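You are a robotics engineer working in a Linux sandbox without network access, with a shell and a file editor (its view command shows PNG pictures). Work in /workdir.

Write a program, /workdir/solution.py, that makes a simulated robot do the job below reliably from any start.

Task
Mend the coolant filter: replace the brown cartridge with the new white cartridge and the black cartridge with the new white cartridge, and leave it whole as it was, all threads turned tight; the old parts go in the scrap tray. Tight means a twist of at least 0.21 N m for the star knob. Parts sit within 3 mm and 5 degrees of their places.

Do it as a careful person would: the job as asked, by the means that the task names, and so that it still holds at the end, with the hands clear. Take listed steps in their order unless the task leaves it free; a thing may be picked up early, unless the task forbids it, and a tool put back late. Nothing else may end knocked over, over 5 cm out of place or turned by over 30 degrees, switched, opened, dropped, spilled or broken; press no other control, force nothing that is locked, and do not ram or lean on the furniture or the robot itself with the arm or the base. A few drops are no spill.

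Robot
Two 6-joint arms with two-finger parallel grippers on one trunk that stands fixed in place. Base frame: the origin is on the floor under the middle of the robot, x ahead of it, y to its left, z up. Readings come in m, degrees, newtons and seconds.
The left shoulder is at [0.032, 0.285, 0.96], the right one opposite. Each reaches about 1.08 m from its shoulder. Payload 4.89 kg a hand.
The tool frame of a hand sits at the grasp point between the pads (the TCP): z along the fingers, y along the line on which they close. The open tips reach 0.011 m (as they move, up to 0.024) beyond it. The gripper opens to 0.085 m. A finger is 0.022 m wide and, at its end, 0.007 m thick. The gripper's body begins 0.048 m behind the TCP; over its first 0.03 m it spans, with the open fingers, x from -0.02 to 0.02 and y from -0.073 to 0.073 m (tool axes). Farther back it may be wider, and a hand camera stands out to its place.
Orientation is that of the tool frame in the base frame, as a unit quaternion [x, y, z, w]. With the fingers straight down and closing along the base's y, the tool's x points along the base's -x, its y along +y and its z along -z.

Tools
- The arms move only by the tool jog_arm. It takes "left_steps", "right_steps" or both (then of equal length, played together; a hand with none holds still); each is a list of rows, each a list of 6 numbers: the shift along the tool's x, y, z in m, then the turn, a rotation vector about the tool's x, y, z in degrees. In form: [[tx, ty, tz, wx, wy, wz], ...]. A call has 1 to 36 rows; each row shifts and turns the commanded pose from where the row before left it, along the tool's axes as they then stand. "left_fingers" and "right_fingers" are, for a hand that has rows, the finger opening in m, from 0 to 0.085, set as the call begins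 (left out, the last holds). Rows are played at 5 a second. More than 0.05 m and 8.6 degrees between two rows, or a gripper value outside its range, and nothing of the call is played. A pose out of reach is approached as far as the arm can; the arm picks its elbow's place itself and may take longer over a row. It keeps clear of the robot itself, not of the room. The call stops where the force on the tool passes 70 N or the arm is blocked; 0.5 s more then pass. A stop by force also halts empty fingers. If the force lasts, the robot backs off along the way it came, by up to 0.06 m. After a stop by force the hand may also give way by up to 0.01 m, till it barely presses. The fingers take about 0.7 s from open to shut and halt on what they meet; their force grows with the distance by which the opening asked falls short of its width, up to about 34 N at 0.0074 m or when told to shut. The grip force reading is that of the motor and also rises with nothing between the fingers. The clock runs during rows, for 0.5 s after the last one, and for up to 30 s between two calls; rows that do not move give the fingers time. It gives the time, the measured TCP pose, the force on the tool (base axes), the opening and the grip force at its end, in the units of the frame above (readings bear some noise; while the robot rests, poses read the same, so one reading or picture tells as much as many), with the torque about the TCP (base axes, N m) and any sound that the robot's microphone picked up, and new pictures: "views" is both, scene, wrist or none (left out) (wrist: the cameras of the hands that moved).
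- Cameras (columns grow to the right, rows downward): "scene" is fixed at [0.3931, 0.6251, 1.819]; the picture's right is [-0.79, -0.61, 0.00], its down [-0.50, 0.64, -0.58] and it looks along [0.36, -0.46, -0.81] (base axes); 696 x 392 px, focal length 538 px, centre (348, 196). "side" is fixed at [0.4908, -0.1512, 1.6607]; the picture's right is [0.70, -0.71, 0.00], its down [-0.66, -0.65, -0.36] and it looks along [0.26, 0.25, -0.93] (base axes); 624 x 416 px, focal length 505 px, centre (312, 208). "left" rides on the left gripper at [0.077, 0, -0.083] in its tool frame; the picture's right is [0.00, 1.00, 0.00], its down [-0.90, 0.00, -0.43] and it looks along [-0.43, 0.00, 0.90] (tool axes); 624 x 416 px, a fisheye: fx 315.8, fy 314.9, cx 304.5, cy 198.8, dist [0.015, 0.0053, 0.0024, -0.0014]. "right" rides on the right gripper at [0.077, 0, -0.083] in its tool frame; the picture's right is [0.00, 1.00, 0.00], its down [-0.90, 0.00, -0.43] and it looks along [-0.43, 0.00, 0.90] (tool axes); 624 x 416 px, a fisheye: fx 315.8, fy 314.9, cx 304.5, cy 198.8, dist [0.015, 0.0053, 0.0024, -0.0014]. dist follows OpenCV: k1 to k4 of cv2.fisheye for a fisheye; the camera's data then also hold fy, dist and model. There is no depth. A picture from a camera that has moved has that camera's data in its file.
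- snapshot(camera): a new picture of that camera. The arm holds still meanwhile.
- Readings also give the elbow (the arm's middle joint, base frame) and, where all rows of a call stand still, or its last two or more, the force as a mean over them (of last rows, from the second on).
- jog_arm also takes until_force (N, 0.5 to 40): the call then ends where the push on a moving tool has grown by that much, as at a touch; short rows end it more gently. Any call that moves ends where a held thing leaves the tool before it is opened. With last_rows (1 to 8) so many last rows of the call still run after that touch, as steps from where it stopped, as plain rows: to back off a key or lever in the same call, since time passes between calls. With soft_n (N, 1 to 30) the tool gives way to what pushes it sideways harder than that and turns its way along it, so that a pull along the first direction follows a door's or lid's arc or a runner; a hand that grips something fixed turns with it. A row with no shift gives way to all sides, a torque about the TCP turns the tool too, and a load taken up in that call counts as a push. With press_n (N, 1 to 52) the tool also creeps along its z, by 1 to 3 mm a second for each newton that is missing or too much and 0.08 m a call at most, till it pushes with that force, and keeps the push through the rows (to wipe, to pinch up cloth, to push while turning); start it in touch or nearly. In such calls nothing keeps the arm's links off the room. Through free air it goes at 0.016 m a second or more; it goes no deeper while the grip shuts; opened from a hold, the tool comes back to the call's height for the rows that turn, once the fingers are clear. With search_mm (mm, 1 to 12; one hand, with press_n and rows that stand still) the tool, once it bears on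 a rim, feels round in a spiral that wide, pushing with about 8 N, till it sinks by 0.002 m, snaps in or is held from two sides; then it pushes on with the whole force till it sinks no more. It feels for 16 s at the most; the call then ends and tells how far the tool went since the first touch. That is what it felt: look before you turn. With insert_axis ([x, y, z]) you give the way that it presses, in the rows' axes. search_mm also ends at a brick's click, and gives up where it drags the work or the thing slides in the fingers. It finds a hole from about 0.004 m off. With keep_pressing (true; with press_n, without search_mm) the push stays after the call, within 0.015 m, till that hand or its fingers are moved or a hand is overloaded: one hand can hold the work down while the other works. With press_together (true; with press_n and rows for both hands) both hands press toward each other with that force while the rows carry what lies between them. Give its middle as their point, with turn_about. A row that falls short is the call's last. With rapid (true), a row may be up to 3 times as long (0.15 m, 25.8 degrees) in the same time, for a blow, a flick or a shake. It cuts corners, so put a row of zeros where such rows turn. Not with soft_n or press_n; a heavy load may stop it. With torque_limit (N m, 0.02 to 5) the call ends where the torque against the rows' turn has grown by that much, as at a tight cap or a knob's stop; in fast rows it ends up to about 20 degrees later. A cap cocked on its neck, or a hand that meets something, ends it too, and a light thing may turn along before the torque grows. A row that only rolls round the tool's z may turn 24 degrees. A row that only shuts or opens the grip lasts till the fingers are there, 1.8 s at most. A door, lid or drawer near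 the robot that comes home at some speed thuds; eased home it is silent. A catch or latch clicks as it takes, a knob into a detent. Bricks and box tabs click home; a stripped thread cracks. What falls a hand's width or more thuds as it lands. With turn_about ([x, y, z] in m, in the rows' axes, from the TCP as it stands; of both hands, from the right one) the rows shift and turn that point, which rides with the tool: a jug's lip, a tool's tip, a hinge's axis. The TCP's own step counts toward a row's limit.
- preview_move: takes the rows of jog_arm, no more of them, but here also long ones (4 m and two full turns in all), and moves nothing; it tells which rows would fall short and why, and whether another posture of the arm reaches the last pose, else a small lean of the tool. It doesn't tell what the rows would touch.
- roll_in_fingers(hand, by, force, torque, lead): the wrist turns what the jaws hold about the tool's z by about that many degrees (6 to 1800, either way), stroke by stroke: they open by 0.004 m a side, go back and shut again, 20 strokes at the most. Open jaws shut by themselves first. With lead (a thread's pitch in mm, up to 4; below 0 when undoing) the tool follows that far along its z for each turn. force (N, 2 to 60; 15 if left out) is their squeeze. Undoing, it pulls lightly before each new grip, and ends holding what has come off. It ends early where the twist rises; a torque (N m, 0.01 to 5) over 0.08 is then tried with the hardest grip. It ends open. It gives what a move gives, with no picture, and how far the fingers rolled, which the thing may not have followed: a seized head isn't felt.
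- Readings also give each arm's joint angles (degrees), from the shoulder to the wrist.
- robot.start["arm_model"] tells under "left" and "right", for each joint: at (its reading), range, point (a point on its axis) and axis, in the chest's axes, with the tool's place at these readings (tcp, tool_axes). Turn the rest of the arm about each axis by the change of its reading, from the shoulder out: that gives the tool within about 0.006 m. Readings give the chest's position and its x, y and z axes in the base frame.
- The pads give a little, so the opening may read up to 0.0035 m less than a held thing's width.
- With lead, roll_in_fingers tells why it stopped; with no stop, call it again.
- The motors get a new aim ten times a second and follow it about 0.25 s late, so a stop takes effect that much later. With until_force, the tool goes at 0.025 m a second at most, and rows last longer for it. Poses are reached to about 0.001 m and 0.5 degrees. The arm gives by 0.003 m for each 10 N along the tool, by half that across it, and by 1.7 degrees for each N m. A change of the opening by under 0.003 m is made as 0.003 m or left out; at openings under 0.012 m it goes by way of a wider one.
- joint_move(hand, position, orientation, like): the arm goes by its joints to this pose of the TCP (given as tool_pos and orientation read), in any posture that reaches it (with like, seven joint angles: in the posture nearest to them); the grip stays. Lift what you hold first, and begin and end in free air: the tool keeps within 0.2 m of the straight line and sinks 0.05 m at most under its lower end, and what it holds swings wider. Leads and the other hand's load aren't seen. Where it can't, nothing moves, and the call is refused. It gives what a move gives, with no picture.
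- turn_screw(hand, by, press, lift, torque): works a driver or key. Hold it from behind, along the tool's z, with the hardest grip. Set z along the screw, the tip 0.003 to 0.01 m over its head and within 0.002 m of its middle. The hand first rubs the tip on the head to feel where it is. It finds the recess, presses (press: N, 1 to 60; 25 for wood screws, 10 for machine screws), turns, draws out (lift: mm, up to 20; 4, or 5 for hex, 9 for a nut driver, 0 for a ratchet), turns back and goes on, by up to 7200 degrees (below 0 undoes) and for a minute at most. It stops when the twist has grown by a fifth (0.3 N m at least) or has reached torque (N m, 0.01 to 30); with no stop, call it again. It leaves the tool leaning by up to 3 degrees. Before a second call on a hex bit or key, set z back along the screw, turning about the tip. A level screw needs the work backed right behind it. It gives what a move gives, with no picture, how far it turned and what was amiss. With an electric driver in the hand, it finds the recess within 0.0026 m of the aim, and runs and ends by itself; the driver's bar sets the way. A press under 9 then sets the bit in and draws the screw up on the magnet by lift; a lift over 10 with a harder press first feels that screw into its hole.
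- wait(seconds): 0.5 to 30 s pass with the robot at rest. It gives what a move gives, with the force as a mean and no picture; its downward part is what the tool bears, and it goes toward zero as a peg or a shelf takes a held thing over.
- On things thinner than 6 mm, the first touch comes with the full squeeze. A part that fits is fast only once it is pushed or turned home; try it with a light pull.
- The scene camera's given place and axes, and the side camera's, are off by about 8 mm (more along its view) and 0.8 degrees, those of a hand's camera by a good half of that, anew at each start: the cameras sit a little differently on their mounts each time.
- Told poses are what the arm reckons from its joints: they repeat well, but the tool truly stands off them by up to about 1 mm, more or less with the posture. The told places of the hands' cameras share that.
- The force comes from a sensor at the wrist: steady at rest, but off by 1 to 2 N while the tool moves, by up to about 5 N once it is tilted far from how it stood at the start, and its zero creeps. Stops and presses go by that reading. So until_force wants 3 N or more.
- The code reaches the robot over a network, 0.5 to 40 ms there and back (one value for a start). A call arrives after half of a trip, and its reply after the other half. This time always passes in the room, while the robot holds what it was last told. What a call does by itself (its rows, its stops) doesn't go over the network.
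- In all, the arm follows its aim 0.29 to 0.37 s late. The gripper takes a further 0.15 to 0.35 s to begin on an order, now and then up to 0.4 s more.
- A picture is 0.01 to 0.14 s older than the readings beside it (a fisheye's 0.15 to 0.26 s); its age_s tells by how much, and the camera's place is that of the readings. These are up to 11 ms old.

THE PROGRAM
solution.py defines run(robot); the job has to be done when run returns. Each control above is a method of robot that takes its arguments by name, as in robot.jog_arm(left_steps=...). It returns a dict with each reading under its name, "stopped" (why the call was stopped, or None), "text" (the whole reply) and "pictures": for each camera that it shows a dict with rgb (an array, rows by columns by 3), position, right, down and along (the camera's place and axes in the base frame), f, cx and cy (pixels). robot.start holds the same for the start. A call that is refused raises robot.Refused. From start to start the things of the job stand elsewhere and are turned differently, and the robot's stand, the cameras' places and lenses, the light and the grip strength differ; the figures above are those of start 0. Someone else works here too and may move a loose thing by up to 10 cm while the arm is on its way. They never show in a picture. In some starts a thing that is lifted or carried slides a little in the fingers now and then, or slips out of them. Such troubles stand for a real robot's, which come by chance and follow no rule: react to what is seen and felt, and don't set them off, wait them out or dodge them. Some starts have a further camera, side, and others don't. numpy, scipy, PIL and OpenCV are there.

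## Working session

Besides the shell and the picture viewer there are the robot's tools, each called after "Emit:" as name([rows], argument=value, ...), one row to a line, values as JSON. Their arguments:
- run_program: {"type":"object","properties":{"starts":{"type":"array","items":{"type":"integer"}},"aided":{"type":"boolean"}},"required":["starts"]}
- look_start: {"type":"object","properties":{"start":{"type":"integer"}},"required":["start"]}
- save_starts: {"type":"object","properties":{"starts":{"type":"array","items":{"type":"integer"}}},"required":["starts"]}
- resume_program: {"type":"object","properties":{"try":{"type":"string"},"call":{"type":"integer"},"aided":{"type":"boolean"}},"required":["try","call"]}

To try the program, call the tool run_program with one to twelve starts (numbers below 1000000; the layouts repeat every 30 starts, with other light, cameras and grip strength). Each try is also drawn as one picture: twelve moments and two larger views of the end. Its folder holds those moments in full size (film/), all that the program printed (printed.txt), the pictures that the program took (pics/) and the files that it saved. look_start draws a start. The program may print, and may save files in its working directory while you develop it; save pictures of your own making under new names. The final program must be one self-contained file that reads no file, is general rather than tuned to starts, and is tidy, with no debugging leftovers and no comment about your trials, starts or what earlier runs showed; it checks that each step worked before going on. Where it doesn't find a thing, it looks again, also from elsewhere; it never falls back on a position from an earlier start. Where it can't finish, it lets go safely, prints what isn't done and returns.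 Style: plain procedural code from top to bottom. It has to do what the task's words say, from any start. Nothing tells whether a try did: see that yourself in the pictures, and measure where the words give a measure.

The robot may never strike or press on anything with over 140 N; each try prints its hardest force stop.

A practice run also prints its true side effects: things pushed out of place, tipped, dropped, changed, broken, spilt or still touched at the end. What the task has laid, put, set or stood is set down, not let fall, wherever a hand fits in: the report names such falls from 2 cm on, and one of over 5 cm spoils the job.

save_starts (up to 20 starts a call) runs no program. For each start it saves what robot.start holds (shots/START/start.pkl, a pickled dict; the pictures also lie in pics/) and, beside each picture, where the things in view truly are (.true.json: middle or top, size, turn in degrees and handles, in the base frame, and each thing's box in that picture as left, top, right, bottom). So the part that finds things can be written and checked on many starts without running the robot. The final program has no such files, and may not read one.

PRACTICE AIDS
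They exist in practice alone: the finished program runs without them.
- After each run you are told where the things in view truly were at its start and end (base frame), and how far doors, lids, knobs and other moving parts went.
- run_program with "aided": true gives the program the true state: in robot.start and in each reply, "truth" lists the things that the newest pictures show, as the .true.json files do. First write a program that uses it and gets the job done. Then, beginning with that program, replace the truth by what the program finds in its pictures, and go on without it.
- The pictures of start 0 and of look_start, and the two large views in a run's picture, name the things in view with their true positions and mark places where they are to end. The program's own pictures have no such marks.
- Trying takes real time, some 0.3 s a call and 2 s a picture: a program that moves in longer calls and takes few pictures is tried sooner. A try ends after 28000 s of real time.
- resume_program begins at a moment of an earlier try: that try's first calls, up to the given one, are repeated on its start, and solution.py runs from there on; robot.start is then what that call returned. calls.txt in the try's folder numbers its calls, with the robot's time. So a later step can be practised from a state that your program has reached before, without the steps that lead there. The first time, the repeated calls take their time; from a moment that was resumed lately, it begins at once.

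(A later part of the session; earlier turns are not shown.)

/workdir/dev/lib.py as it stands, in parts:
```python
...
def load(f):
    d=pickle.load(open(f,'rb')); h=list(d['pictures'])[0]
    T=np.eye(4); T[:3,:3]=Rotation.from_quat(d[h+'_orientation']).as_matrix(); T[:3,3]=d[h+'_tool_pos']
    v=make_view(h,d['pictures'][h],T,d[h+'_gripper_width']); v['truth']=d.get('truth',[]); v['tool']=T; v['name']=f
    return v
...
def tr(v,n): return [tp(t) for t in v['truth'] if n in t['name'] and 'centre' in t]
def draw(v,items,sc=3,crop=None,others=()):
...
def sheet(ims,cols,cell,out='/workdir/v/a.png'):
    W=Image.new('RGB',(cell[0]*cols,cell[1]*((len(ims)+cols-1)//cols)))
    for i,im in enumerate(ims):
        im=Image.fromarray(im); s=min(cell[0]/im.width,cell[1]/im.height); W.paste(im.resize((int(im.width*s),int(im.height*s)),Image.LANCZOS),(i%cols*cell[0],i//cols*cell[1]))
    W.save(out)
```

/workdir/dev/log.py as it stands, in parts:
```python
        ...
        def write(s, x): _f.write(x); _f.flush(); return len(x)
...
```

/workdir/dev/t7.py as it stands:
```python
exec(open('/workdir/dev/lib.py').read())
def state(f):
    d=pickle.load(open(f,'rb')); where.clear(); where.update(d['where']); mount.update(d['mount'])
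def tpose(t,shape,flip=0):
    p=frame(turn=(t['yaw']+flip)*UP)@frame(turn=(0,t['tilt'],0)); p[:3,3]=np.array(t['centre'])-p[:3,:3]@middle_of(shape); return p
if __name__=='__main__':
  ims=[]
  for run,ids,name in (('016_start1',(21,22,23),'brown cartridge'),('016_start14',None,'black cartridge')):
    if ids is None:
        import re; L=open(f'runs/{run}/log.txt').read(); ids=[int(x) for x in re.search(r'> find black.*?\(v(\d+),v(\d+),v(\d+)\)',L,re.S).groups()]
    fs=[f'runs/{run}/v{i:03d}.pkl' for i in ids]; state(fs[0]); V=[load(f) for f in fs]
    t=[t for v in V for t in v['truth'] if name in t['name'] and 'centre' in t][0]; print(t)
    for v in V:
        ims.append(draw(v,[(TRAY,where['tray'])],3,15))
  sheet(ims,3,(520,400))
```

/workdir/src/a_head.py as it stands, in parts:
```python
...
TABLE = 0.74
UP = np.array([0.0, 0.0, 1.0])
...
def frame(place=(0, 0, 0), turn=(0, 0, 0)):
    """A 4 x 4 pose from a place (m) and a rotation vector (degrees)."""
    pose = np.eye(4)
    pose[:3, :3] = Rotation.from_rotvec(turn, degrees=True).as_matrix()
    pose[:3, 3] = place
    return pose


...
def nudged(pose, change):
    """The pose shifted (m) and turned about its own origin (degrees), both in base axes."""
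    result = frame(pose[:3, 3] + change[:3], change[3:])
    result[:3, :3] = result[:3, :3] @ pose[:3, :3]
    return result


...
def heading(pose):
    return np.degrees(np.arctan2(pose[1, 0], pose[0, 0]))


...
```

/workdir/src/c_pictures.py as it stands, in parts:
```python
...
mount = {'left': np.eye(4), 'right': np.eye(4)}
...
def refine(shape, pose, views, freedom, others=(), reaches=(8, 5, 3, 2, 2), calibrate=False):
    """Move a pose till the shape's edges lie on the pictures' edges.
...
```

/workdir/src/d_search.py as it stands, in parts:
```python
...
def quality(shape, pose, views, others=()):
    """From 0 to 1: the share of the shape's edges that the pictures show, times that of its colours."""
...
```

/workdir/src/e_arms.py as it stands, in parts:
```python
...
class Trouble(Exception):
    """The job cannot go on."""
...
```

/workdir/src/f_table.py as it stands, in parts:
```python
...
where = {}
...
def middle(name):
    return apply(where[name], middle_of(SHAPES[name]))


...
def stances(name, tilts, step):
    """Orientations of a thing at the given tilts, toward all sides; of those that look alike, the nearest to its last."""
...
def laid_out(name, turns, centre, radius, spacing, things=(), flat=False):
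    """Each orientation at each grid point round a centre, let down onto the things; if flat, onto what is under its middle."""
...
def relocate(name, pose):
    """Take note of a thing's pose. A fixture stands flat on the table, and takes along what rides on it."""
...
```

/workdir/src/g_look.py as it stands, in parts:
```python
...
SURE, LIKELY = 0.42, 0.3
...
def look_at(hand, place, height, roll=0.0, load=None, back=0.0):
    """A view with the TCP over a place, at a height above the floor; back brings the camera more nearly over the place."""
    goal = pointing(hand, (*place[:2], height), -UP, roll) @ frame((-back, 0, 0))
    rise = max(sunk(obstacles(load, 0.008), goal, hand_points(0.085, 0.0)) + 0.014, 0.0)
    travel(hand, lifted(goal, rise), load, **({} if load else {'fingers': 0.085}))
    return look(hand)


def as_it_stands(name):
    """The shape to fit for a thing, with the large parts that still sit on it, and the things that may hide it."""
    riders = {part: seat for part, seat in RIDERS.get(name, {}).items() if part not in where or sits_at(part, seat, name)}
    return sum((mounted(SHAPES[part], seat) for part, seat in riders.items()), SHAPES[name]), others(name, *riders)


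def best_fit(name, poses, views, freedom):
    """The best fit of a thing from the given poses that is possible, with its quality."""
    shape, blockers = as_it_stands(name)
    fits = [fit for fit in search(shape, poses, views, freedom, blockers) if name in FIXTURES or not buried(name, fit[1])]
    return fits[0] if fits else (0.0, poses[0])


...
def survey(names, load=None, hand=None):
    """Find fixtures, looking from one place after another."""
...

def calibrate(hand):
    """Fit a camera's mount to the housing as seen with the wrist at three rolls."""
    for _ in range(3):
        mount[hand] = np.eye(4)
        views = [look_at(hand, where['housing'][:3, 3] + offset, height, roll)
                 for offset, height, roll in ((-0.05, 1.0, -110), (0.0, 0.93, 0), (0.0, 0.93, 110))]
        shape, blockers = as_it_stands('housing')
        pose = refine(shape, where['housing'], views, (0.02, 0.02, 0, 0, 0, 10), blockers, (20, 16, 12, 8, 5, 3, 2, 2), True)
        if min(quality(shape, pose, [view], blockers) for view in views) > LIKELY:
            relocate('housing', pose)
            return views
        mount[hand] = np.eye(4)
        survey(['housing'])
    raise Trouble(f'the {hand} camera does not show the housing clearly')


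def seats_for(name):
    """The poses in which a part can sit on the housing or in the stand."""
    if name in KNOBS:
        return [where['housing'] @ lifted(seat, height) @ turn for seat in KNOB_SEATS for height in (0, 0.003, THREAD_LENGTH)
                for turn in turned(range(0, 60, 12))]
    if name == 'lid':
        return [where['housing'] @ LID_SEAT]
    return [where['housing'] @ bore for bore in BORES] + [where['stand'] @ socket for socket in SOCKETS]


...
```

Emit:
run_program(starts=[33,36,42,45,47,50,53,59], aided=true)

```text
start 33: the program ran to its end; ended at 396 s after 165 calls; force stops 0; side effects: none; picture: runs/021_start33/film.png
truly, at the start (base frame, m): filter housing middle [0.712, 0.049, 0.793], turned -34.0 degrees; white cartridge middle [0.799, 0.256, 0.788], turned -81.0 degrees; white cartridge middle [0.874, 0.268, 0.788], turned -81.0 degrees; filter lid middle [0.712, 0.049, 0.835], turned -34.0 degrees; star knob middle [0.652, 0.09, 0.848], turned -34.0 degrees; star knob middle [0.772, 0.009, 0.848], turned -34.0 degrees; scrap tray top [0.715, -0.148, 0.746], turned -84.0 degrees; yellow hose plug middle [0.656, 0.51, 0.747], turned 170.0 degrees; blue hose plug middle [0.628, 0.51, 0.747], turned 170.0 degrees; blue hose plug middle [0.684, 0.51, 0.747], turned 170.0 degrees; yellow hose plug middle [0.712, 0.51, 0.747], turned 170.0 degrees; cartridge stand middle [0.836, 0.262, 0.749], turned -81.0 degrees; blue hose plug middle [0.74, 0.51, 0.747], turned 170.0 degrees; yellow hose plug middle [0.768, 0.51, 0.747], turned 170.0 degrees; blue hose plug middle [0.796, 0.51, 0.747], turned 170.0 degrees; yellow hose plug middle [0.824, 0.51, 0.747], turned 170.0 degrees
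truly, at the end (base frame, m): filter housing middle [0.712, 0.049, 0.793], turned -34.0 degrees; white cartridge middle [0.799, 0.256, 0.788], turned -81.0 degrees; white cartridge middle [0.874, 0.268, 0.788], turned -81.0 degrees; filter lid middle [0.832, 0.126, 0.753], turned -81.0 degrees; star knob middle [0.651, 0.229, 0.755], turned 111.0 degrees; star knob middle [0.851, -0.032, 0.755], turned 80.0 degrees; brown cartridge middle [0.685, 0.067, 0.799], turned -34.0 degrees; black cartridge middle [0.739, 0.031, 0.799], turned -34.0 degrees; scrap tray top [0.715, -0.148, 0.746], turned -84.0 degrees; blue hose plug middle [0.628, 0.51, 0.747], turned 170.0 degrees; yellow hose plug middle [0.656, 0.51, 0.747], turned 170.0 degrees; blue hose plug middle [0.74, 0.51, 0.747], turned 170.0 degrees; yellow hose plug middle [0.768, 0.51, 0.747], turned 170.0 degrees; scrap tray middle [0.715, -0.148, 0.759], turned -84.0 degrees; blue hose plug middle [0.796, 0.51, 0.747], turned 170.0 degrees; cartridge stand middle [0.836, 0.262, 0.749], turned -81.0 degrees
The lid has slipped out of the fingers. | Stopped: there is no way to take the lid to a free place. Not done: open the housing, replace the brown cartri

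start 36: the program ran to its end; ended at 1351 s after 554 calls; force stops 0; side effects: none; picture: runs/021_start36/film.png
truly, at the start (base frame, m): filter housing middle [0.7, 0.036, 0.793], turned -121.0 degrees; white cartridge middle [0.757, 0.277, 0.788], turned -99.0 degrees; white cartridge middle [0.832, 0.265, 0.788], turned -99.0 degrees; filter lid middle [0.7, 0.036, 0.835], turned -121.0 degrees; star knob middle [0.737, 0.097, 0.848], turned -121.0 degrees; star knob middle [0.662, -0.025, 0.848], turned -121.0 degrees; scrap tray top [0.737, -0.2, 0.746], turned -96.0 degrees; cartridge stand middle [0.795, 0.271, 0.749], turned -99.0 degrees; yellow hose plug middle [0.662, 0.51, 0.747], turned 170.0 degrees; blue hose plug middle [0.634, 0.51, 0.747], turned 170.0 degrees; blue hose plug middle [0.69, 0.51, 0.747], turned 170.0 degrees; yellow hose plug middle [0.606, 0.51, 0.747], turned 170.0 degrees; yellow hose plug middle [0.718, 0.51, 0.747], turned 170.0 degrees; blue hose plug middle [0.578, 0.51, 0.747], turned 170.0 degrees; blue hose plug middle [0.746, 0.51, 0.747], turned 170.0 degrees; yellow hose plug middle [0.774, 0.51, 0.747], turned 170.0 degrees
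truly, at the end (base frame, m): filter housing middle [0.7, 0.035, 0.793], turned -122.0 degrees; white cartridge middle [0.716, 0.063, 0.799], turned -117.0 degrees; white cartridge middle [0.683, 0.008, 0.799], turned -166.0 degrees; filter lid middle [0.7, 0.036, 0.835], turned 58.0 degrees; star knob middle [0.738, 0.097, 0.848], turned 137.0 degrees; star knob middle [0.662, -0.026, 0.848], turned -23.0 degrees; brown cartridge middle [0.693, -0.171, 0.787], turned -134.0 degrees; black cartridge middle [0.787, -0.185, 0.787], turned -134.0 degrees; scrap tray top [0.737, -0.2, 0.746], turned -96.0 degrees; blue hose plug middle [0.578, 0.51, 0.747], turned 170.0 degrees; yellow hose plug middle [0.606, 0.51, 0.747], turned 170.0 degrees; blue hose plug middle [0.634, 0.51, 0.747], turned 170.0 degrees; yellow hose plug middle [0.662, 0.51, 0.747], turned 170.0 degrees; blue hose plug middle [0.69, 0.51, 0.747], turned 170.0 degrees; yellow hose plug middle [0.718, 0.51, 0.747], turned 170.0 degrees; scrap tray middle [0.737, -0.2, 0.759], turned -96.0 degrees
The lid has slipped out of the fingers. | The first white cartridge has slipped out of the fingers. | The second white cartridge has slipped out of the fingers. | The lid has slipped out of the fingers. | The second knob has slipped out of the fingers. | The filter is mended.

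start 42: the program ran to its end; ended at 117 s after 36 calls; force stops 0; side effects: none; picture: runs/021_start42/film.png
truly, at the start (base frame, m): filter housing middle [0.733, -0.035, 0.793], turned -53.0 degrees; white cartridge middle [0.74, 0.151, 0.788], turned -94.0 degrees; white cartridge middle [0.815, 0.146, 0.788], turned -94.0 degrees; filter lid middle [0.733, -0.035, 0.835], turned -53.0 degrees; star knob middle [0.69, 0.023, 0.848], turned -53.0 degrees; star knob middle [0.776, -0.093, 0.848], turned -53.0 degrees; scrap tray top [0.756, -0.251, 0.746], turned -77.0 degrees; scrap tray middle [0.756, -0.251, 0.759], turned -77.0 degrees; blue hose plug middle [0.628, 0.46, 0.747], turned 170.0 degrees; yellow hose plug middle [0.656, 0.46, 0.747], turned 170.0 degrees; blue hose plug middle [0.684, 0.46, 0.747], turned 170.0 degrees; yellow hose plug middle [0.712, 0.46, 0.747], turned 170.0 degrees; blue hose plug middle [0.74, 0.46, 0.747], turned 170.0 degrees; yellow hose plug middle [0.768, 0.46, 0.747], turned 170.0 degrees; cartridge stand middle [0.777, 0.148, 0.749], turned -94.0 degrees; blue hose plug middle [0.796, 0.46, 0.747], turned 170.0 degrees
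truly, at the end (base frame, m): filter housing middle [0.733, -0.035, 0.793], turned -53.0 degrees; white cartridge middle [0.74, 0.151, 0.788], turned -94.0 degrees; white cartridge middle [0.815, 0.146, 0.788], turned -94.0 degrees; filter lid middle [0.733, -0.035, 0.835], turned -53.0 degrees; star knob middle [0.69, 0.023, 0.848], turned -53.0 degrees; star knob middle [0.776, -0.093, 0.848], turned -53.0 degrees; scrap tray top [0.756, -0.251, 0.746], turned -77.0 degrees; blue hose plug middle [0.628, 0.46, 0.747], turned 170.0 degrees; yellow hose plug middle [0.656, 0.46, 0.747], turned 170.0 degrees; blue hose plug middle [0.684, 0.46, 0.747], turned 170.0 degrees; yellow hose plug middle [0.712, 0.46, 0.747], turned 170.0 degrees; blue hose plug middle [0.74, 0.46, 0.747], turned 170.0 degrees; scrap tray middle [0.756, -0.251, 0.759], turned -77.0 degrees; yellow hose plug middle [0.768, 0.46, 0.747], turned 170.0 degrees; blue hose plug middle [0.796, 0.46, 0.747], turned 170.0 degrees; yellow hose plug middle [0.824, 0.46, 0.747], turned 170.0 degrees
Stopped: the right camera does not show the housing clearly. Not done: open the housing, replace the brown car

start 45: the program ran to its end; ended at 1153 s after 487 calls; force stops 0; side effects: none; picture: runs/021_start45/film.png
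truly, at the start (base frame, m): filter housing middle [0.859, 0.007, 0.793], turned -66.0 degrees; white cartridge middle [0.824, 0.202, 0.788], turned -92.0 degrees; white cartridge middle [0.9, 0.2, 0.788], turned -92.0 degrees; filter lid middle [0.859, 0.007, 0.835], turned -66.0 degrees; star knob middle [0.829, 0.072, 0.848], turned -66.0 degrees; star knob middle [0.889, -0.059, 0.848], turned -66.0 degrees; scrap tray top [0.867, -0.207, 0.746], turned -80.0 degrees; blue hose plug middle [0.678, 0.51, 0.747], turned 170.0 degrees; yellow hose plug middle [0.706, 0.51, 0.747], turned 170.0 degrees
truly, at the end (base frame, m): filter housing middle [0.858, 0.008, 0.793], turned -65.0 degrees; white cartridge middle [0.845, 0.036, 0.799], turned -111.0 degrees; white cartridge middle [0.872, -0.021, 0.799], turned -105.0 degrees; filter lid middle [0.859, 0.008, 0.835], turned -65.0 degrees; star knob middle [0.828, 0.073, 0.848], turned 63.0 degrees; star knob middle [0.888, -0.058, 0.848], turned 105.0 degrees; brown cartridge middle [0.817, -0.194, 0.787], turned -90.0 degrees; black cartridge middle [0.908, -0.176, 0.787], turned -65.0 degrees; scrap tray top [0.867, -0.207, 0.746], turned -80.0 degrees; blue hose plug middle [0.79, 0.51, 0.747], turned 170.0 degrees; yellow hose plug middle [0.818, 0.51, 0.747], turned 170.0 degrees; blue hose plug middle [0.846, 0.51, 0.747], turned 170.0 degrees; cartridge stand middle [0.862, 0.201, 0.749], turned -92.0 degrees; scrap tray middle [0.867, -0.207, 0.759], turned -80.0 degrees
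The second knob has slipped out of the fingers. | The first white cartridge has slipped out of the fingers. | The black cartridge has slipped out of the fingers. | The second white cartridge has slipped out of the fingers. | The first knob has slipped out of the fingers. | The filter is mended.

start 47: the program ran to its end; ended at 2009 s after 768 calls; force stops 0; side effects: none; picture: runs/021_start47/film.png
truly, at the start (base frame, m): filter housing middle [0.695, 0.087, 0.793], turned -93.0 degrees; white cartridge middle [0.723, 0.297, 0.788], turned -64.0 degrees; white cartridge middle [0.792, 0.33, 0.788], turned -64.0 degrees; filter lid middle [0.695, 0.087, 0.835], turned -93.0 degrees; star knob middle [0.699, 0.159, 0.848], turned -93.0 degrees; star knob middle [0.691, 0.015, 0.848], turned -93.0 degrees; scrap tray top [0.803, -0.122, 0.746], turned -101.0 degrees; scrap tray middle [0.803, -0.122, 0.759], turned -101.0 degrees; cartridge stand middle [0.757, 0.314, 0.749], turned -64.0 degrees; blue hose plug middle [0.578, 0.56, 0.747], turned 170.0 degrees
truly, at the end (base frame, m): filter housing middle [0.694, 0.086, 0.793], turned -93.0 degrees; white cartridge middle [0.696, 0.118, 0.799], turned -82.0 degrees; white cartridge middle [0.693, 0.054, 0.799], turned -93.0 degrees; filter lid middle [0.694, 0.086, 0.835], turned 87.0 degrees; star knob middle [0.698, 0.158, 0.848], turned -54.0 degrees; star knob middle [0.69, 0.014, 0.848], turned 1.0 degrees; brown cartridge middle [0.761, -0.093, 0.787], turned -89.0 degrees; black cartridge middle [0.854, -0.106, 0.787], turned -104.0 degrees; scrap tray top [0.803, -0.122, 0.746], turned -101.0 degrees; blue hose plug middle [0.578, 0.56, 0.747], turned 170.0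 degrees; yellow hose plug middle [0.606, 0.56, 0.747], turned 170.0 degrees; cartridge stand middle [0.757, 0.314, 0.749], turned -65.0 degrees; blue hose plug middle [0.634, 0.56, 0.747], turned 170.0 degrees; yellow hose plug middle [0.662, 0.56, 0.747], turned 170.0 degrees; blue hose plug middle [0.69, 0.56, 0.747], turned 170.0 degrees; yellow hose plug middle [0.718, 0.56, 0.747], turned 170.0 degrees
The brown cartridge has slipped out of the fingers. | The first white cartridge has slipped out of the fingers. | The first knob has slipped out of the fingers. | The second knob has slipped out of the fingers. | The second knob has slipped out of the fingers. | The filter is mended.

start 50: the program ran to its end; ended at 411 s after 170 calls; force stops 0; side effects: none; picture: runs/021_start50/film.png
truly, at the start (base frame, m): filter housing middle [0.761, -0.1, 0.793], turned -59.0 degrees; white cartridge middle [0.755, 0.191, 0.788], turned -114.0 degrees; white cartridge middle [0.824, 0.161, 0.788], turned -114.0 degrees; filter lid middle [0.761, -0.1, 0.835], turned -59.0 degrees; star knob middle [0.724, -0.038, 0.848], turned -59.0 degrees; star knob middle [0.797, -0.162, 0.848], turned -59.0 degrees; scrap tray top [0.791, -0.306, 0.746], turned -96.0 degrees; scrap tray middle [0.791, -0.306, 0.759], turned -96.0 degrees; blue hose plug middle [0.628, 0.41, 0.747], turned 170.0 degrees; yellow hose plug middle [0.656, 0.41, 0.747], turned 170.0 degrees; cartridge stand middle [0.789, 0.176, 0.749], turned -114.0 degrees; blue hose plug middle [0.684, 0.41, 0.747], turned 170.0 degrees; yellow hose plug middle [0.712, 0.41, 0.747], turned 170.0 degrees; blue hose plug middle [0.74, 0.41, 0.747], turned 170.0 degrees; yellow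 hose plug middle [0.768, 0.41, 0.747], turned 170.0 degrees
truly, at the end (base frame, m): filter housing middle [0.761, -0.1, 0.793], turned -59.0 degrees; white cartridge middle [0.755, 0.191, 0.788], turned -114.0 degrees; white cartridge middle [0.824, 0.161, 0.788], turned -114.0 degrees; filter lid middle [0.809, 0.026, 0.753], turned -55.0 degrees; star knob middle [0.664, -0.16, 0.755], turned 69.0 degrees; star knob middle [0.658, -0.243, 0.755], turned 83.0 degrees; brown cartridge middle [0.744, -0.072, 0.799], turned -59.0 degrees; black cartridge middle [0.777, -0.127, 0.799], turned -59.0 degrees; scrap tray top [0.791, -0.306, 0.746], turned -96.0 degrees; blue hose plug middle [0.628, 0.41, 0.747], turned 170.0 degrees; yellow hose plug middle [0.656, 0.41, 0.747], turned 170.0 degrees; blue hose plug middle [0.684, 0.41, 0.747], turned 170.0 degrees; yellow hose plug middle [0.712, 0.41, 0.747], turned 170.0 degrees; blue hose plug middle [0.74, 0.41, 0.747], turned 170.0 degrees; yellow hose plug middle [0.768, 0.41, 0.747], turned 170.0 degrees; scrap tray middle [0.791, -0.306, 0.759], turned -96.0 degrees
The lid has slipped out of the fingers. | Stopped: there is no way to take the lid to a free place. Not done: open the housing, replace the brown cartri

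start 53: the program ran to its end; ended at 992 s after 401 calls; force stops 0; side effects: none; picture: runs/021_start53/film.png
truly, at the start (base frame, m): filter housing middle [0.764, 0.06, 0.793], turned -78.0 degrees; white cartridge middle [0.719, 0.282, 0.788], turned -117.0 degrees; white cartridge middle [0.787, 0.247, 0.788], turned -117.0 degrees; filter lid middle [0.764, 0.06, 0.835], turned -78.0 degrees; star knob middle [0.749, 0.131, 0.848], turned -78.0 degrees; star knob middle [0.78, -0.01, 0.848], turned -78.0 degrees; scrap tray top [0.689, -0.147, 0.746], turned -88.0 degrees; cartridge stand middle [0.753, 0.264, 0.749], turned -117.0 degrees; scrap tray middle [0.689, -0.147, 0.759], turned -88.0 degrees; blue hose plug middle [0.634, 0.56, 0.747], turned 170.0 degrees; yellow hose plug middle [0.662, 0.56, 0.747], turned 170.0 degrees; yellow hose plug middle [0.606, 0.56, 0.747], turned 170.0 degrees; blue hose plug middle [0.69, 0.56, 0.747], turned 170.0 degrees; blue hose plug middle [0.578, 0.56, 0.747], turned 170.0 degrees; yellow hose plug middle [0.718, 0.56, 0.747], turned 170.0 degrees
truly, at the end (base frame, m): filter housing middle [0.763, 0.06, 0.793], turned -78.0 degrees; white cartridge middle [0.757, 0.091, 0.799], turned -137.0 degrees; white cartridge middle [0.77, 0.029, 0.799], turned -137.0 degrees; filter lid middle [0.763, 0.06, 0.835], turned -77.0 degrees; star knob middle [0.748, 0.13, 0.848], turned 79.0 degrees; star knob middle [0.779, -0.01, 0.848], turned 153.0 degrees; brown cartridge middle [0.733, -0.121, 0.787], turned -86.0 degrees; black cartridge middle [0.639, -0.128, 0.787], turned -90.0 degrees; scrap tray top [0.688, -0.147, 0.746], turned -88.0 degrees; blue hose plug middle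 [0.578, 0.56, 0.747], turned 170.0 degrees; yellow hose plug middle [0.606, 0.56, 0.747], turned 170.0 degrees; blue hose plug middle [0.634, 0.56, 0.747], turned 170.0 degrees; cartridge stand middle [0.753, 0.264, 0.749], turned -117.0 degrees; yellow hose plug middle [0.662, 0.56, 0.747], turned 170.0 degrees; blue hose plug middle [0.69, 0.56, 0.747], turned 170.0 degrees; scrap tray middle [0.688, -0.147, 0.759], turned -88.0 degrees
The first knob has slipped out of the fingers. | The second knob has slipped out of the fingers. | The lid has slipped out of the fingers. | The second knob has slipped out of the fingers. | The filter is mended.

start 59: the program ran to its end; ended at 866 s after 357 calls; force stops 0; side effects: none; picture: runs/021_start59/film.png
truly, at the start (base frame, m): filter housing middle [0.842, 0.034, 0.793], turned -141.0 degrees; white cartridge middle [0.856, 0.208, 0.788], turned -92.0 degrees; white cartridge middle [0.932, 0.206, 0.788], turned -92.0 degrees; filter lid middle [0.842, 0.034, 0.835], turned -141.0 degrees; star knob middle [0.898, 0.079, 0.848], turned -141.0 degrees; star knob middle [0.786, -0.011, 0.848], turned -141.0 degrees; scrap tray top [0.875, -0.188, 0.746], turned -93.0 degrees; scrap tray middle [0.875, -0.188, 0.759], turned -93.0 degrees
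truly, at the end (base frame, m): filter housing middle [0.843, 0.035, 0.793], turned -141.0 degrees; white cartridge middle [0.868, 0.055, 0.799], turned -95.0 degrees; white cartridge middle [0.818, 0.014, 0.799], turned -110.0 degrees; filter lid middle [0.843, 0.035, 0.835], turned 39.0 degrees; star knob middle [0.899, 0.08, 0.848], turned -39.0 degrees; star knob middle [0.787, -0.011, 0.848], turned -58.0 degrees; brown cartridge middle [0.83, -0.164, 0.787], turned -150.0 degrees; black cartridge middle [0.921, -0.213, 0.787], turned -166.0 degrees; scrap tray top [0.875, -0.188, 0.746], turned -93.0 degrees; blue hose plug middle [0.728, 0.51, 0.747], turned 170.0 degrees; yellow hose plug middle [0.756, 0.51, 0.747], turned 170.0 degrees; blue hose plug middle [0.784, 0.51, 0.747], turned 170.0 degrees; yellow hose plug middle [0.812, 0.51, 0.747], turned 170.0 degrees; blue hose plug middle [0.84, 0.51, 0.747], turned 170.0 degrees
The first knob has slipped out of the fingers. | The second knob has slipped out of the fingers. | The lid has slipped out of the fingers. | The filter is mended.
```

```bash
cd /workdir; cat runs/021_start42/log.txt | cut -c1-200; for s in 33 50; do echo == $s;  n=$(grep -n "FORCED DROP lid" runs/021_start$s/log.txt | head -1 | cut -d: -f1); tail -n +$((n-8)) runs/021_start$s/log.txt | cut -c1-190 | uniq -c -s 30 | tail -n 32 | grep -v "confirm"; done
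```

```text
   0.0 c0  > survey (housing,tray,stand)
   2.6 c2 .  best_fit housing <114282> = (0.4850,[0.7248 -0.0378 0.7385 y-53.4 t0.0])  q 0.48 0.14 0.11 0.14 cpu8.3
   2.6 c2 .  best_fit tray <114282> = (0.0002,[1.0316 -0.0850 0.7339 y-54.2 t0.0])  q 0.00 0.00 0.00 0.00 cpu1.6
   2.6 c2 .  best_fit stand <114282> = (0.7814,[0.7700 0.1465 0.7397 y-3.9 t0.0])  q 0.78 0.39 0.29 0.23 cpu3.6
  24.7 c5 .  best_fit tray <114282> = (0.5581,[0.7576 -0.2542 0.7425 y12.6 t0.0])  q 0.56 0.55 0.48 0.44 cpu0.8
  24.7 c5  > calibrate right
  39.5 c11 . > survey (housing)
  49.0 c14 ..  best_fit housing <114282> = (0.5773,[0.7249 -0.0376 0.7387 y-53.3 t0.0])  q 0.58 0.56 0.19 0.14 cpu2.6
  69.7 c21 . > survey (housing)
  80.4 c24 ..  best_fit housing <114282> = (0.5845,[0.7252 -0.0379 0.7384 y-53.3 t0.0])  q 0.58 0.57 0.13 0.11 cpu2.2
  99.7 c31 . > survey (housing)
 109.0 c34 ..  best_fit housing <114282> = (0.5793,[0.7252 -0.0381 0.7384 y-53.3 t0.0])  q 0.58 0.56 0.19 0.13 cpu2.4
Stopped: the right camera does not show the housing clearly. Not done: open the housing, replace the brown cartridge, replace the black cartridge, put the lid back, tighten the first knob, tighten the
== 33
      1  322.3 c144 ... l 5 {'until_force': 6} [0.7132 0.0477 0.8426 y146.5 t179.9] F [-0.1, -0.1, 0.3] Tz 0.0 w 0.0783 
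      1  324.4 c145 .. < take = True [0.7129 0.0479 0.8218 y-33.8 t0.0] ERR [ 0.9 -1.1 -0.2] Ty-34.0 Tt0 q 0.66 cpu0.6
      1  326.2 c146 .. l 6 {'until_force': 8} [0.7128 0.0480 0.8683 y146.5 t180.0] F [0.3, 0.1, -2.8] Tz -0.02 w 0.0579 
      1  326.2 c146 ..  lift_clear lid l:0.058:[-0.0000 0.0000 0.0205 y180.0 t180.0] = True [0.7128 0.0480 0.8478 y-33.5 t0.0] ERR [ 0.8 -1.  25.8] Ty-34.0 Tt0 q cpu0.0
      1  326.2 c146 .. > carry lid l:0.058:[-0.0000 0.0000 0.0205 y180.0 t180.0] T:None:330
      1  326.2 c146 ...  plan lid T:None:330 = (l:0.058:[-0.0000 0.0000 0.0205 y180.0 t180.0],[0.8720 0.0878 0.7400 y-45.0 t0.0])  q cpu0.1
      1  329.1 c148 ... FORCED DROP lid [0.8267 0.0766 0.8808 y138.6 t179.8]
      1 The lid has slipped out of the fingers.
      1  333.3 c151 ... > find lid
      1  345.8 c157 ....  best_fit housing <59634> = (0.2026,[0.7123 0.0479 0.7399 y-33.7 t0.0])  q 0.20 0.14 0.11 0.10 cpu4.8
      1  345.8 c157 ....  best_fit lid <633150> = (0.8453,[0.8327 0.1258 0.7642 y99.2 t180.0])  q 0.85 0.25 0.29 0.36 cpu13.5
      1  345.8 c157 .... > inspect lid [0.8327 0.1258 0.7512]
      1  377.3 c163 .....  best_fit lid <76860> = (0.7753,[0.8327 0.1257 0.7643 y99.2 t180.0])  q 0.78 0.34 0.19 0.18 cpu3.5
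      1  377.3 c163 .....  best_fit lid <209088> = (0.7800,[0.8326 0.1256 0.7643 y-80.8 t179.5])  q 0.78 0.76 0.41 0.32 cpu3.8
      1  377.3 c163 .... < inspect = (0.7753,[0.8327 0.1257 0.7643 y99.2 t180.0])  q 0.78 0.76 0.41 0.32 cpu10.8
      1  377.3 c163 . > put_on_table lid
      1  377.3 c163 ..  plan lid T:None:350 = None  q cpu0.1
      1  377.3 c163 ..  plan lid T:None:4007 = None  q cpu0.2
      1  377.3 c163 ..  plan lid T:None:350 = None  q cpu0.2
      1 Stopped: there is no way to take the lid to a free place. Not done: open the housing, replace the brown cartridge, replace the black cartridge, put the lid back, tighten the first knob, tigh
== 50
      1  333.1 c149 ... l 5 {'until_force': 6} [0.7599 -0.1010 0.8426 y120.7 t179.5] F [-0.5, -0.6, 1.1] Tz 0.02 w 0.0785 
      1  335.1 c150 .. < take = True [0.7595 -0.1011 0.8224 y-59.3 t0.0] ERR [-1.5 -1.1  0.4] Ty-59.0 Tt0 q 0.64 cpu0.7
      1  337.0 c151 .. l 6 {'until_force': 8} [0.7606 -0.1011 0.8682 y120.7 t179.6] F [-0.7, -0.3, -2.2] Tz -0.01 w 0.058 
      1  337.0 c151 ..  lift_clear lid l:0.058:[-0.0000 0.0000 0.0205 y180.0 t180.0] = True [0.7607 -0.1012 0.8477 y-59.3 t0.4] ERR [-0.4 -1.1 25.7] Ty-59.0 Tt0 q cpu0.0
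      1  337.0 c151 .. > carry lid l:0.058:[-0.0000 0.0000 0.0205 y180.0 t180.0] T:None:68
      1  337.0 c151 ...  plan lid T:None:68 = (l:0.058:[-0.0000 0.0000 0.0205 y180.0 t180.0],[0.7201 0.0791 0.7400 y-15.0 t0.0])  q cpu0.2
      1  341.0 c153 ... FORCED DROP lid [0.7300 0.0335 0.8852 y153.8 t179.7]
      1 The lid has slipped out of the fingers.
      1  345.9 c156 ... > find lid
      1  357.7 c162 ....  best_fit housing <59634> = (0.2074,[0.7595 -0.1011 0.7405 y-59.4 t0.0])  q 0.21 0.11 0.10 0.09 cpu5.7
      1  357.7 c162 ....  best_fit lid <633150> = (0.7874,[0.8082 0.0250 0.7644 y125.2 t180.0])  q 0.79 0.26 0.36 0.30 cpu12.3
      1  357.7 c162 .... > inspect lid [0.8082 0.025  0.7514]
      1  389.2 c168 .....  best_fit lid <76860> = (0.7401,[0.8079 0.0251 0.7644 y125.1 t180.0])  q 0.74 0.17 0.20 0.28 cpu3.7
      1  389.2 c168 .....  best_fit lid <209088> = (0.7449,[0.8078 0.0252 0.7645 y-54.9 t179.6])  q 0.74 0.74 0.43 0.45 cpu5.7
      1  389.2 c168 .... < inspect = (0.7401,[0.8079 0.0251 0.7644 y125.1 t180.0])  q 0.74 0.74 0.43 0.45 cpu13.2
      1  389.2 c168 . > put_on_table lid
      1  389.2 c168 ..  plan lid T:None:226 = None  q cpu0.2
      1  389.2 c168 ..  plan lid T:None:3291 = None  q cpu0.2
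      1  389.2 c168 ..  plan lid T:None:224 = None  q cpu0.2
      1 Stopped: there is no way to take the lid to a free place. Not done: open the housing, replace the brown cartridge, replace the black cartridge, put the lid back, tighten the first knob, tigh
```

```bash
cd /workdir && cat > /tmp/a.py <<'EOF'
exec(open('/workdir/dev/t7.py').read().split("if __name__")[0])
fs=[f'runs/021_start42/v{i:03d}.pkl' for i in (3,4,5)]; state(fs[0]); V=[load(f) for f in fs]
shape,bl=as_it_stands('housing'); ims=[draw(v,[(shape,where['housing'])],2,40) for v in V]
pose = refine(shape, where['housing'], V, (0.02, 0.02, 0, 0, 0, 10), bl, (20, 16, 12, 8, 5, 3, 2, 2), True)
print(pose[:3,3],heading(pose),mount['right'][:3,3],Rotation.from_matrix(mount['right'][:3,:3]).as_rotvec(degrees=True),[quality(shape,pose,[v],bl) for v in V])
ims+=[draw(v,[(shape,pose)],2,40) for v in V]; sheet(ims,3,(500,380))
EOF
python3 /tmp/a.py
```

```text
[ 0.733 -0.041  0.74 ] -53.6346854480287 [-0.004 -0.003  0.003] [-0.065  0.044  0.275] [np.float64(0.5137912316198189), np.float64(0.573537487325103), np.float64(0.16572564121282599)]
```

View /workdir/v/a.png

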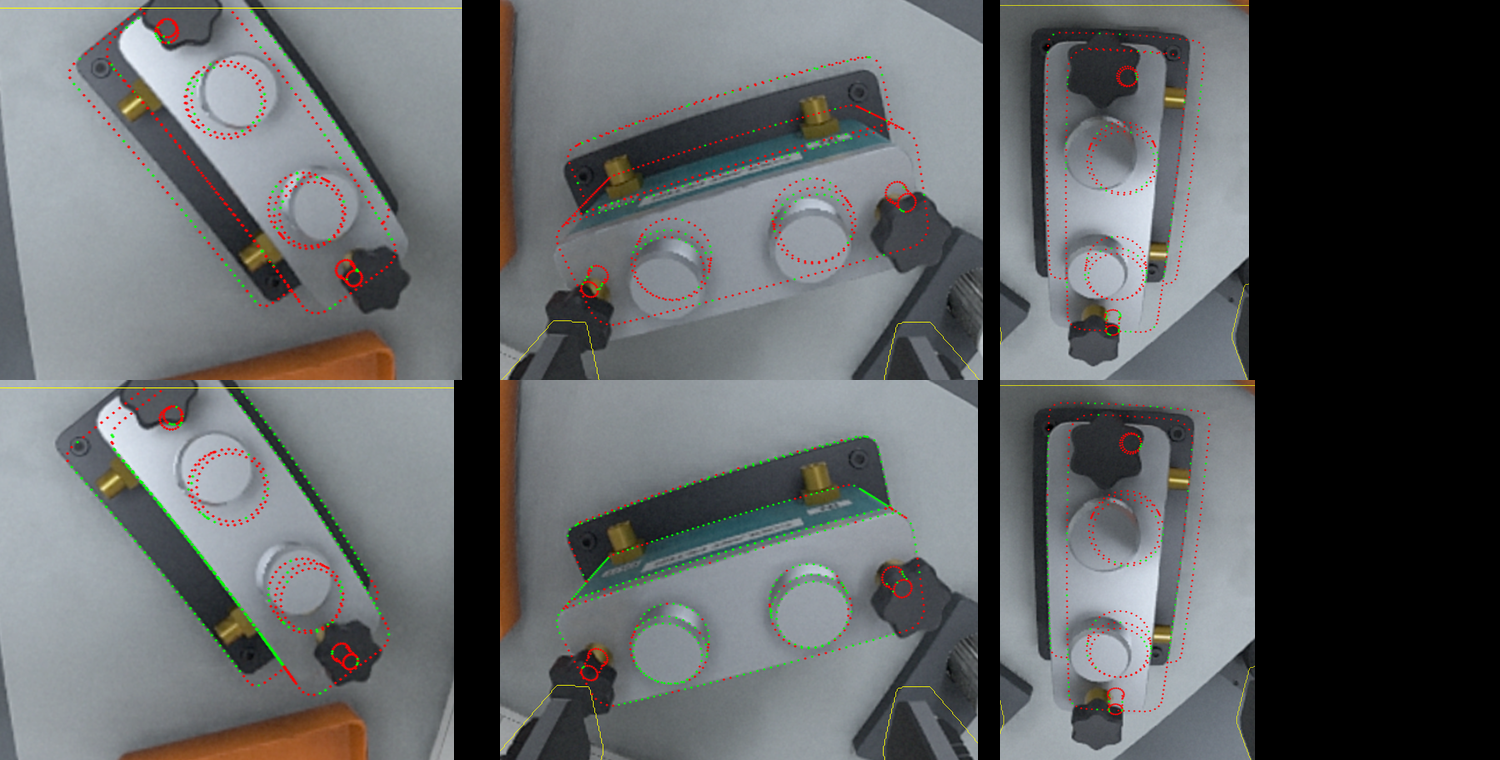

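```bash
cd /workdir && python3 - <<'EOF'
s=open('/workdir/src/g_look.py').read()
a=s.index('def calibrate'); b=s.index('def seats_for')
s=s[:a]+'''def fit_mount(hand, views):
    """The housing's pose, fitted together with the camera's mount. Each picture is first fitted alone, for a start."""
    mount[hand] = np.eye(4)
    poses = laid_out('housing', stances('housing', [0], 5), middle('housing'), 0.04, 0.004)
    alone = [best_fit('housing', poses, [view], (0.003, 0.003, 0.005, 0, 0, 3))[1] for view in views]
    effects = np.concatenate([np.c_[np.eye(3, 2), -view['camera'][:3, :3]] for view in views])
    x, y, *offset = np.linalg.lstsq(effects, np.concatenate([pose[:3, 3] - TABLE * UP for pose in alone]))[0]
    mount[hand] = frame(offset)
    shape, blockers = as_it_stands('housing')
    pose = frame((x, y, TABLE), heading(alone[1]) * UP)
    return refine(shape, pose, views, (0.01, 0.01, 0, 0, 0, 3), blockers, (8, 8, 5, 3, 2, 2), calibrate=True)


def calibrate(hand):
    """Fit a camera's mount to the housing as seen with the wrist at three rolls. Returns the views."""
    for skew in (0, 20, -20):
        views = [look_at(hand, where['housing'][:3, 3] + offset, height, roll + skew)
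                 for offset, height, roll in ((-0.05, 1.0, -110), (0.0, 0.93, 0), (0.0, 0.93, 110))]
        pose, (shape, blockers) = fit_mount(hand, views), as_it_stands('housing')
        if min(quality(shape, pose, [view], blockers) for view in views) > LIKELY:
            relocate('housing', pose)
            return views
        mount[hand] = np.eye(4)
        survey(['housing'])
    raise Trouble(f'the {hand} camera does not show the housing clearly')


'''+s[b:]
open('/workdir/src/g_look.py','w').write(s)
EOF
cat > /tmp/a.py <<'EOF'
exec(open('/workdir/dev/t7.py').read().split("if __name__")[0])
import re
rng=np.random.default_rng(1)
for run in sorted(glob.glob('runs/02[01]*'))[int(sys.argv[1])::2]:
    fs=sorted(glob.glob(f'{run}/v*.pkl')); L=open(f'{run}/log.txt').read()
    groups=[[int(x) for x in m] for m in re.findall(r'< calibrate = \(v(\d+),v(\d+),v(\d+)\)',L)] or [[3,4,5]]
    out=run[5:]
    for g in groups:
      for extra in (0,1):
        state(fs[g[0]-1]); V=[load(fs[i-1]) for i in g]; hand=V[0]['hand']
        E=frame(rng.normal(size=3)*0.003*extra,rng.normal(size=3)*0.4*extra)
        for v in V: v['camera']=v['camera']@E
        where['housing']=nudged(where['housing'],np.r_[rng.normal(size=2)*0.006*extra,0,0,0,0])
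        t0=time.process_time(); pose=fit_mount(hand,V); shape,bl=as_it_stands('housing'); T=tr(V[1],'housing')[0]
        out+=f" | {hand[0]} q{min(quality(shape,pose,[v],bl) for v in V):.2f} e{((pose-T)[:2,3]*1000).round(1)} m{((E@mount[hand])[:3,3]*1000).round(1)}"
    print(out,f'{time.process_time()-t0:.0f}s',flush=True)
EOF
export OMP_NUM_THREADS=1; python3 /tmp/a.py 0 > /tmp/o0 & python3 /tmp/a.py 1 > /tmp/o1; wait; cat /tmp/o0 /tmp/o1 | sed 's/  */ /g'
```

```text
020_start30 | r q0.51 e[ 0.9 -0.5] m[-1.3 4. -6.6] | r q0.35 e[ 0.9 -0.5] m[-0.5 3.6 -6. ] | l q0.57 e[-0.1 0.8] m[-2.1 0.2 -0.7] | l q0.52 e[-0.2 1.1] m[-3.5 -1.8 0.7] 4s
020_start34 | r q0.56 e[ 1.4 -0.2] m[-0.6 -1. -5.6] | r q0.42 e[ 1.4 -0.1] m[-1.3 -3.4 -4.8] | l q0.53 e[0.9 0.8] m[ 0.6 -1. 3.3] | l q0.05 e[-1.6 2.3] m[ 12.7 0.7 -20.7] 4s
020_start39 | r q0.53 e[ 0.6 -0.5] m[-1.7 2.2 -4.5] | r q0.53 e[ 0.6 -0.4] m[-1.8 2.3 -4.4] | l q0.54 e[2.1 0.6] m[ 1.8 4.1 -2.2] | l q0.52 e[2.4 0.8] m[ 0.4 5.4 -0.9] 4s
021_start33 | r q0.51 e[-0.2 0.7] m[ 4.3 -2.3 6.7] | r q0.11 e[ 13.9 -10.1] m[ -6.8 -0.7 -17.4] | l q0.53 e[ 0.4 -0.3] m[-1.5 -0.8 -0.7] | l q0.01 e[ 8.2 -6.3] m[ 0.4 -10.7 -5. ] 5s
021_start42 | r q0.57 e[-0.1 0.4] m[ 1.3 -1.2 3.4] | r q0.56 e[-0. 0.3] m[ 1.6 -1.2 3.4] 6s
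021_start47 | r q0.52 e[-1. 0.1] m[-3. 4.3 3.1] | r q0.38 e[-1. -0.1] m[-2.5 5.8 4.2] | l q0.52 e[-0.8 -1.1] m[ 0.2 2.3 -5.3] | l q0.42 e[-0.7 -1.1] m[ 2.1 2.7 -4.2] 4s
021_start53 | r q0.50 e[0.1 0. ] m[-0.7 -1.8 -2.9] | r q0.40 e[ 0.1 -0.1] m[-0.9 -2. -2.1] | l q0.50 e[0.2 1.1] m[-2.6 2.2 0.7] | l q0.48 e[0.2 1.2] m[-2.5 1.6 1.1] 4s
020_start32 | r q0.55 e[0. 0.1] m[-0.7 7. 6.7] | r q0.37 e[-0.1 0.5] m[-1.9 1.1 9.2] | l q0.55 e[ 0.5 -0.1] m[-0.8 -2.4 -5.2] | l q0.54 e[ 0.8 -0. ] m[-2.2 -2. -3.9] 4s
020_start38 | r q0.53 e[1.2 0.1] m[ 0.8 4.9 -2.7] | r q0.46 e[2.2 1. ] m[-2.4 1.5 2. ] | l q0.57 e[2.3 1.9] m[ 0.9 0.1 -5.5] | l q0.41 e[2.8 1.8] m[-0.7 0. -3.4] 4s
020_start41 | r q0.51 e[-0.1 -0.2] m[-0.7 -0.4 2.4] | r q0.51 e[-0.1 -0.2] m[-0.8 -0.3 2.5] | l q0.56 e[ 0.3 -1.2] m[-3. 1.6 -2.5] | l q0.45 e[ 0.5 -1.2] m[-6.4 1.6 -0.4] 4s
021_start36 | r q0.53 e[-0.5 -0. ] m[6.1 0.6 1.8] | r q0.35 e[-0.4 -0.1] m[ 2.8 -2.9 3.2] | l q0.61 e[-0.1 -0.8] m[-2.1 -2.9 -7.2] | l q0.48 e[ 0.2 -0.8] m[-6. -2.6 -5.5] 4s
021_start45 | r q0.58 e[ 0.8 -0.6] m[ 0.5 -4.6 6.1] | r q0.58 e[ 0.8 -0.7] m[ 0.8 -4.6 6. ] | l q0.55 e[-0.9 0.5] m[ 0.7 -0.2 2.8] | l q0.21 e[-1. 5.3] m[-2.4 -0.6 4.8] 4s
021_start50 | r q0.56 e[-0.7 -0.3] m[-0.9 -2.9 -5.5] | r q0.30 e[-0.6 -0.3] m[ 3. -1.7 -4.1] | l q0.62 e[-1.5 -0.9] m[0.2 1. 0.3] | l q0.03 e[ 2.8 -11. ] m[ 7.6 -12.7 4.9] 4s
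021_start59 | r q0.50 e[ 0.6 -0.2] m[ 0.4 1.1 -2.8] | r q0.42 e[ 0.7 -0.4] m[-0.4 -1. -1.7] | l q0.54 e[ 1.2 -0.4] m[-0. -2.2 -2.8] | l q0.54 e[ 1.2 -0.4] m[ 0.1 -2.2 -2.8] 7s
```

```bash
cd /workdir && sed -i "s/where\['housing'\]=nudged(where\['housing'\],\(.*\))$/relocate('housing',nudged(where['housing'],\1))/; s/for extra in (0,1)/for extra in (1,1.5)/" /tmp/a.py && sed -i 's/ e{((pose-T).*$/ e{gap(pose,T)*1000:.1f}"/' /tmp/a.py && export OMP_NUM_THREADS=1; python3 /tmp/a.py 0 > /tmp/o0 & python3 /tmp/a.py 1 > /tmp/o1; wait; cat /tmp/o0 /tmp/o1 | sed 's/  */ /g'
```

```text
020_start30 | r q0.48 e1.0 | r q0.47 e1.0 | l q0.50 e0.9 | l q0.42 e0.9 7s
020_start34 | r q0.56 e1.4 | r q0.53 e1.4 | l q0.47 e1.2 | l q0.46 e1.2 6s
020_start39 | r q0.50 e0.8 | r q0.51 e0.7 | l q0.50 e2.2 | l q0.40 e2.2 7s
021_start33 | r q0.55 e0.7 | r q0.53 e0.8 | l q0.47 e0.5 | l q0.43 e0.5 7s
021_start42 | r q0.52 e0.4 | r q0.56 e0.3 6s
021_start47 | r q0.49 e1.0 | r q0.39 e0.9 | l q0.46 e1.3 | l q0.42 e1.3 6s
021_start53 | r q0.41 e0.1 | r q0.44 e0.1 | l q0.44 e1.1 | l q0.41 e1.1 7s
020_start32 | r q0.58 e0.1 | r q0.57 e0.1 | l q0.48 e0.5 | l q0.42 e0.5 7s
020_start38 | r q0.54 e1.2 | r q0.49 e1.2 | l q0.50 e3.0 | l q0.49 e3.0 7s
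020_start41 | r q0.50 e0.2 | r q0.53 e0.2 | l q0.54 e1.2 | l q0.44 e1.2 7s
021_start36 | r q0.51 e0.5 | r q0.50 e0.6 | l q0.56 e0.8 | l q0.52 e0.7 7s
021_start45 | r q0.59 e1.0 | r q0.58 e1.0 | l q0.49 e1.1 | l q0.43 e1.0 7s
021_start50 | r q0.51 e0.7 | r q0.46 e0.7 | l q0.45 e1.8 | l q0.49 e1.8 7s
021_start59 | r q0.45 e0.6 | r q0.38 e0.6 | l q0.50 e1.2 | l q0.54 e1.3 7s
```

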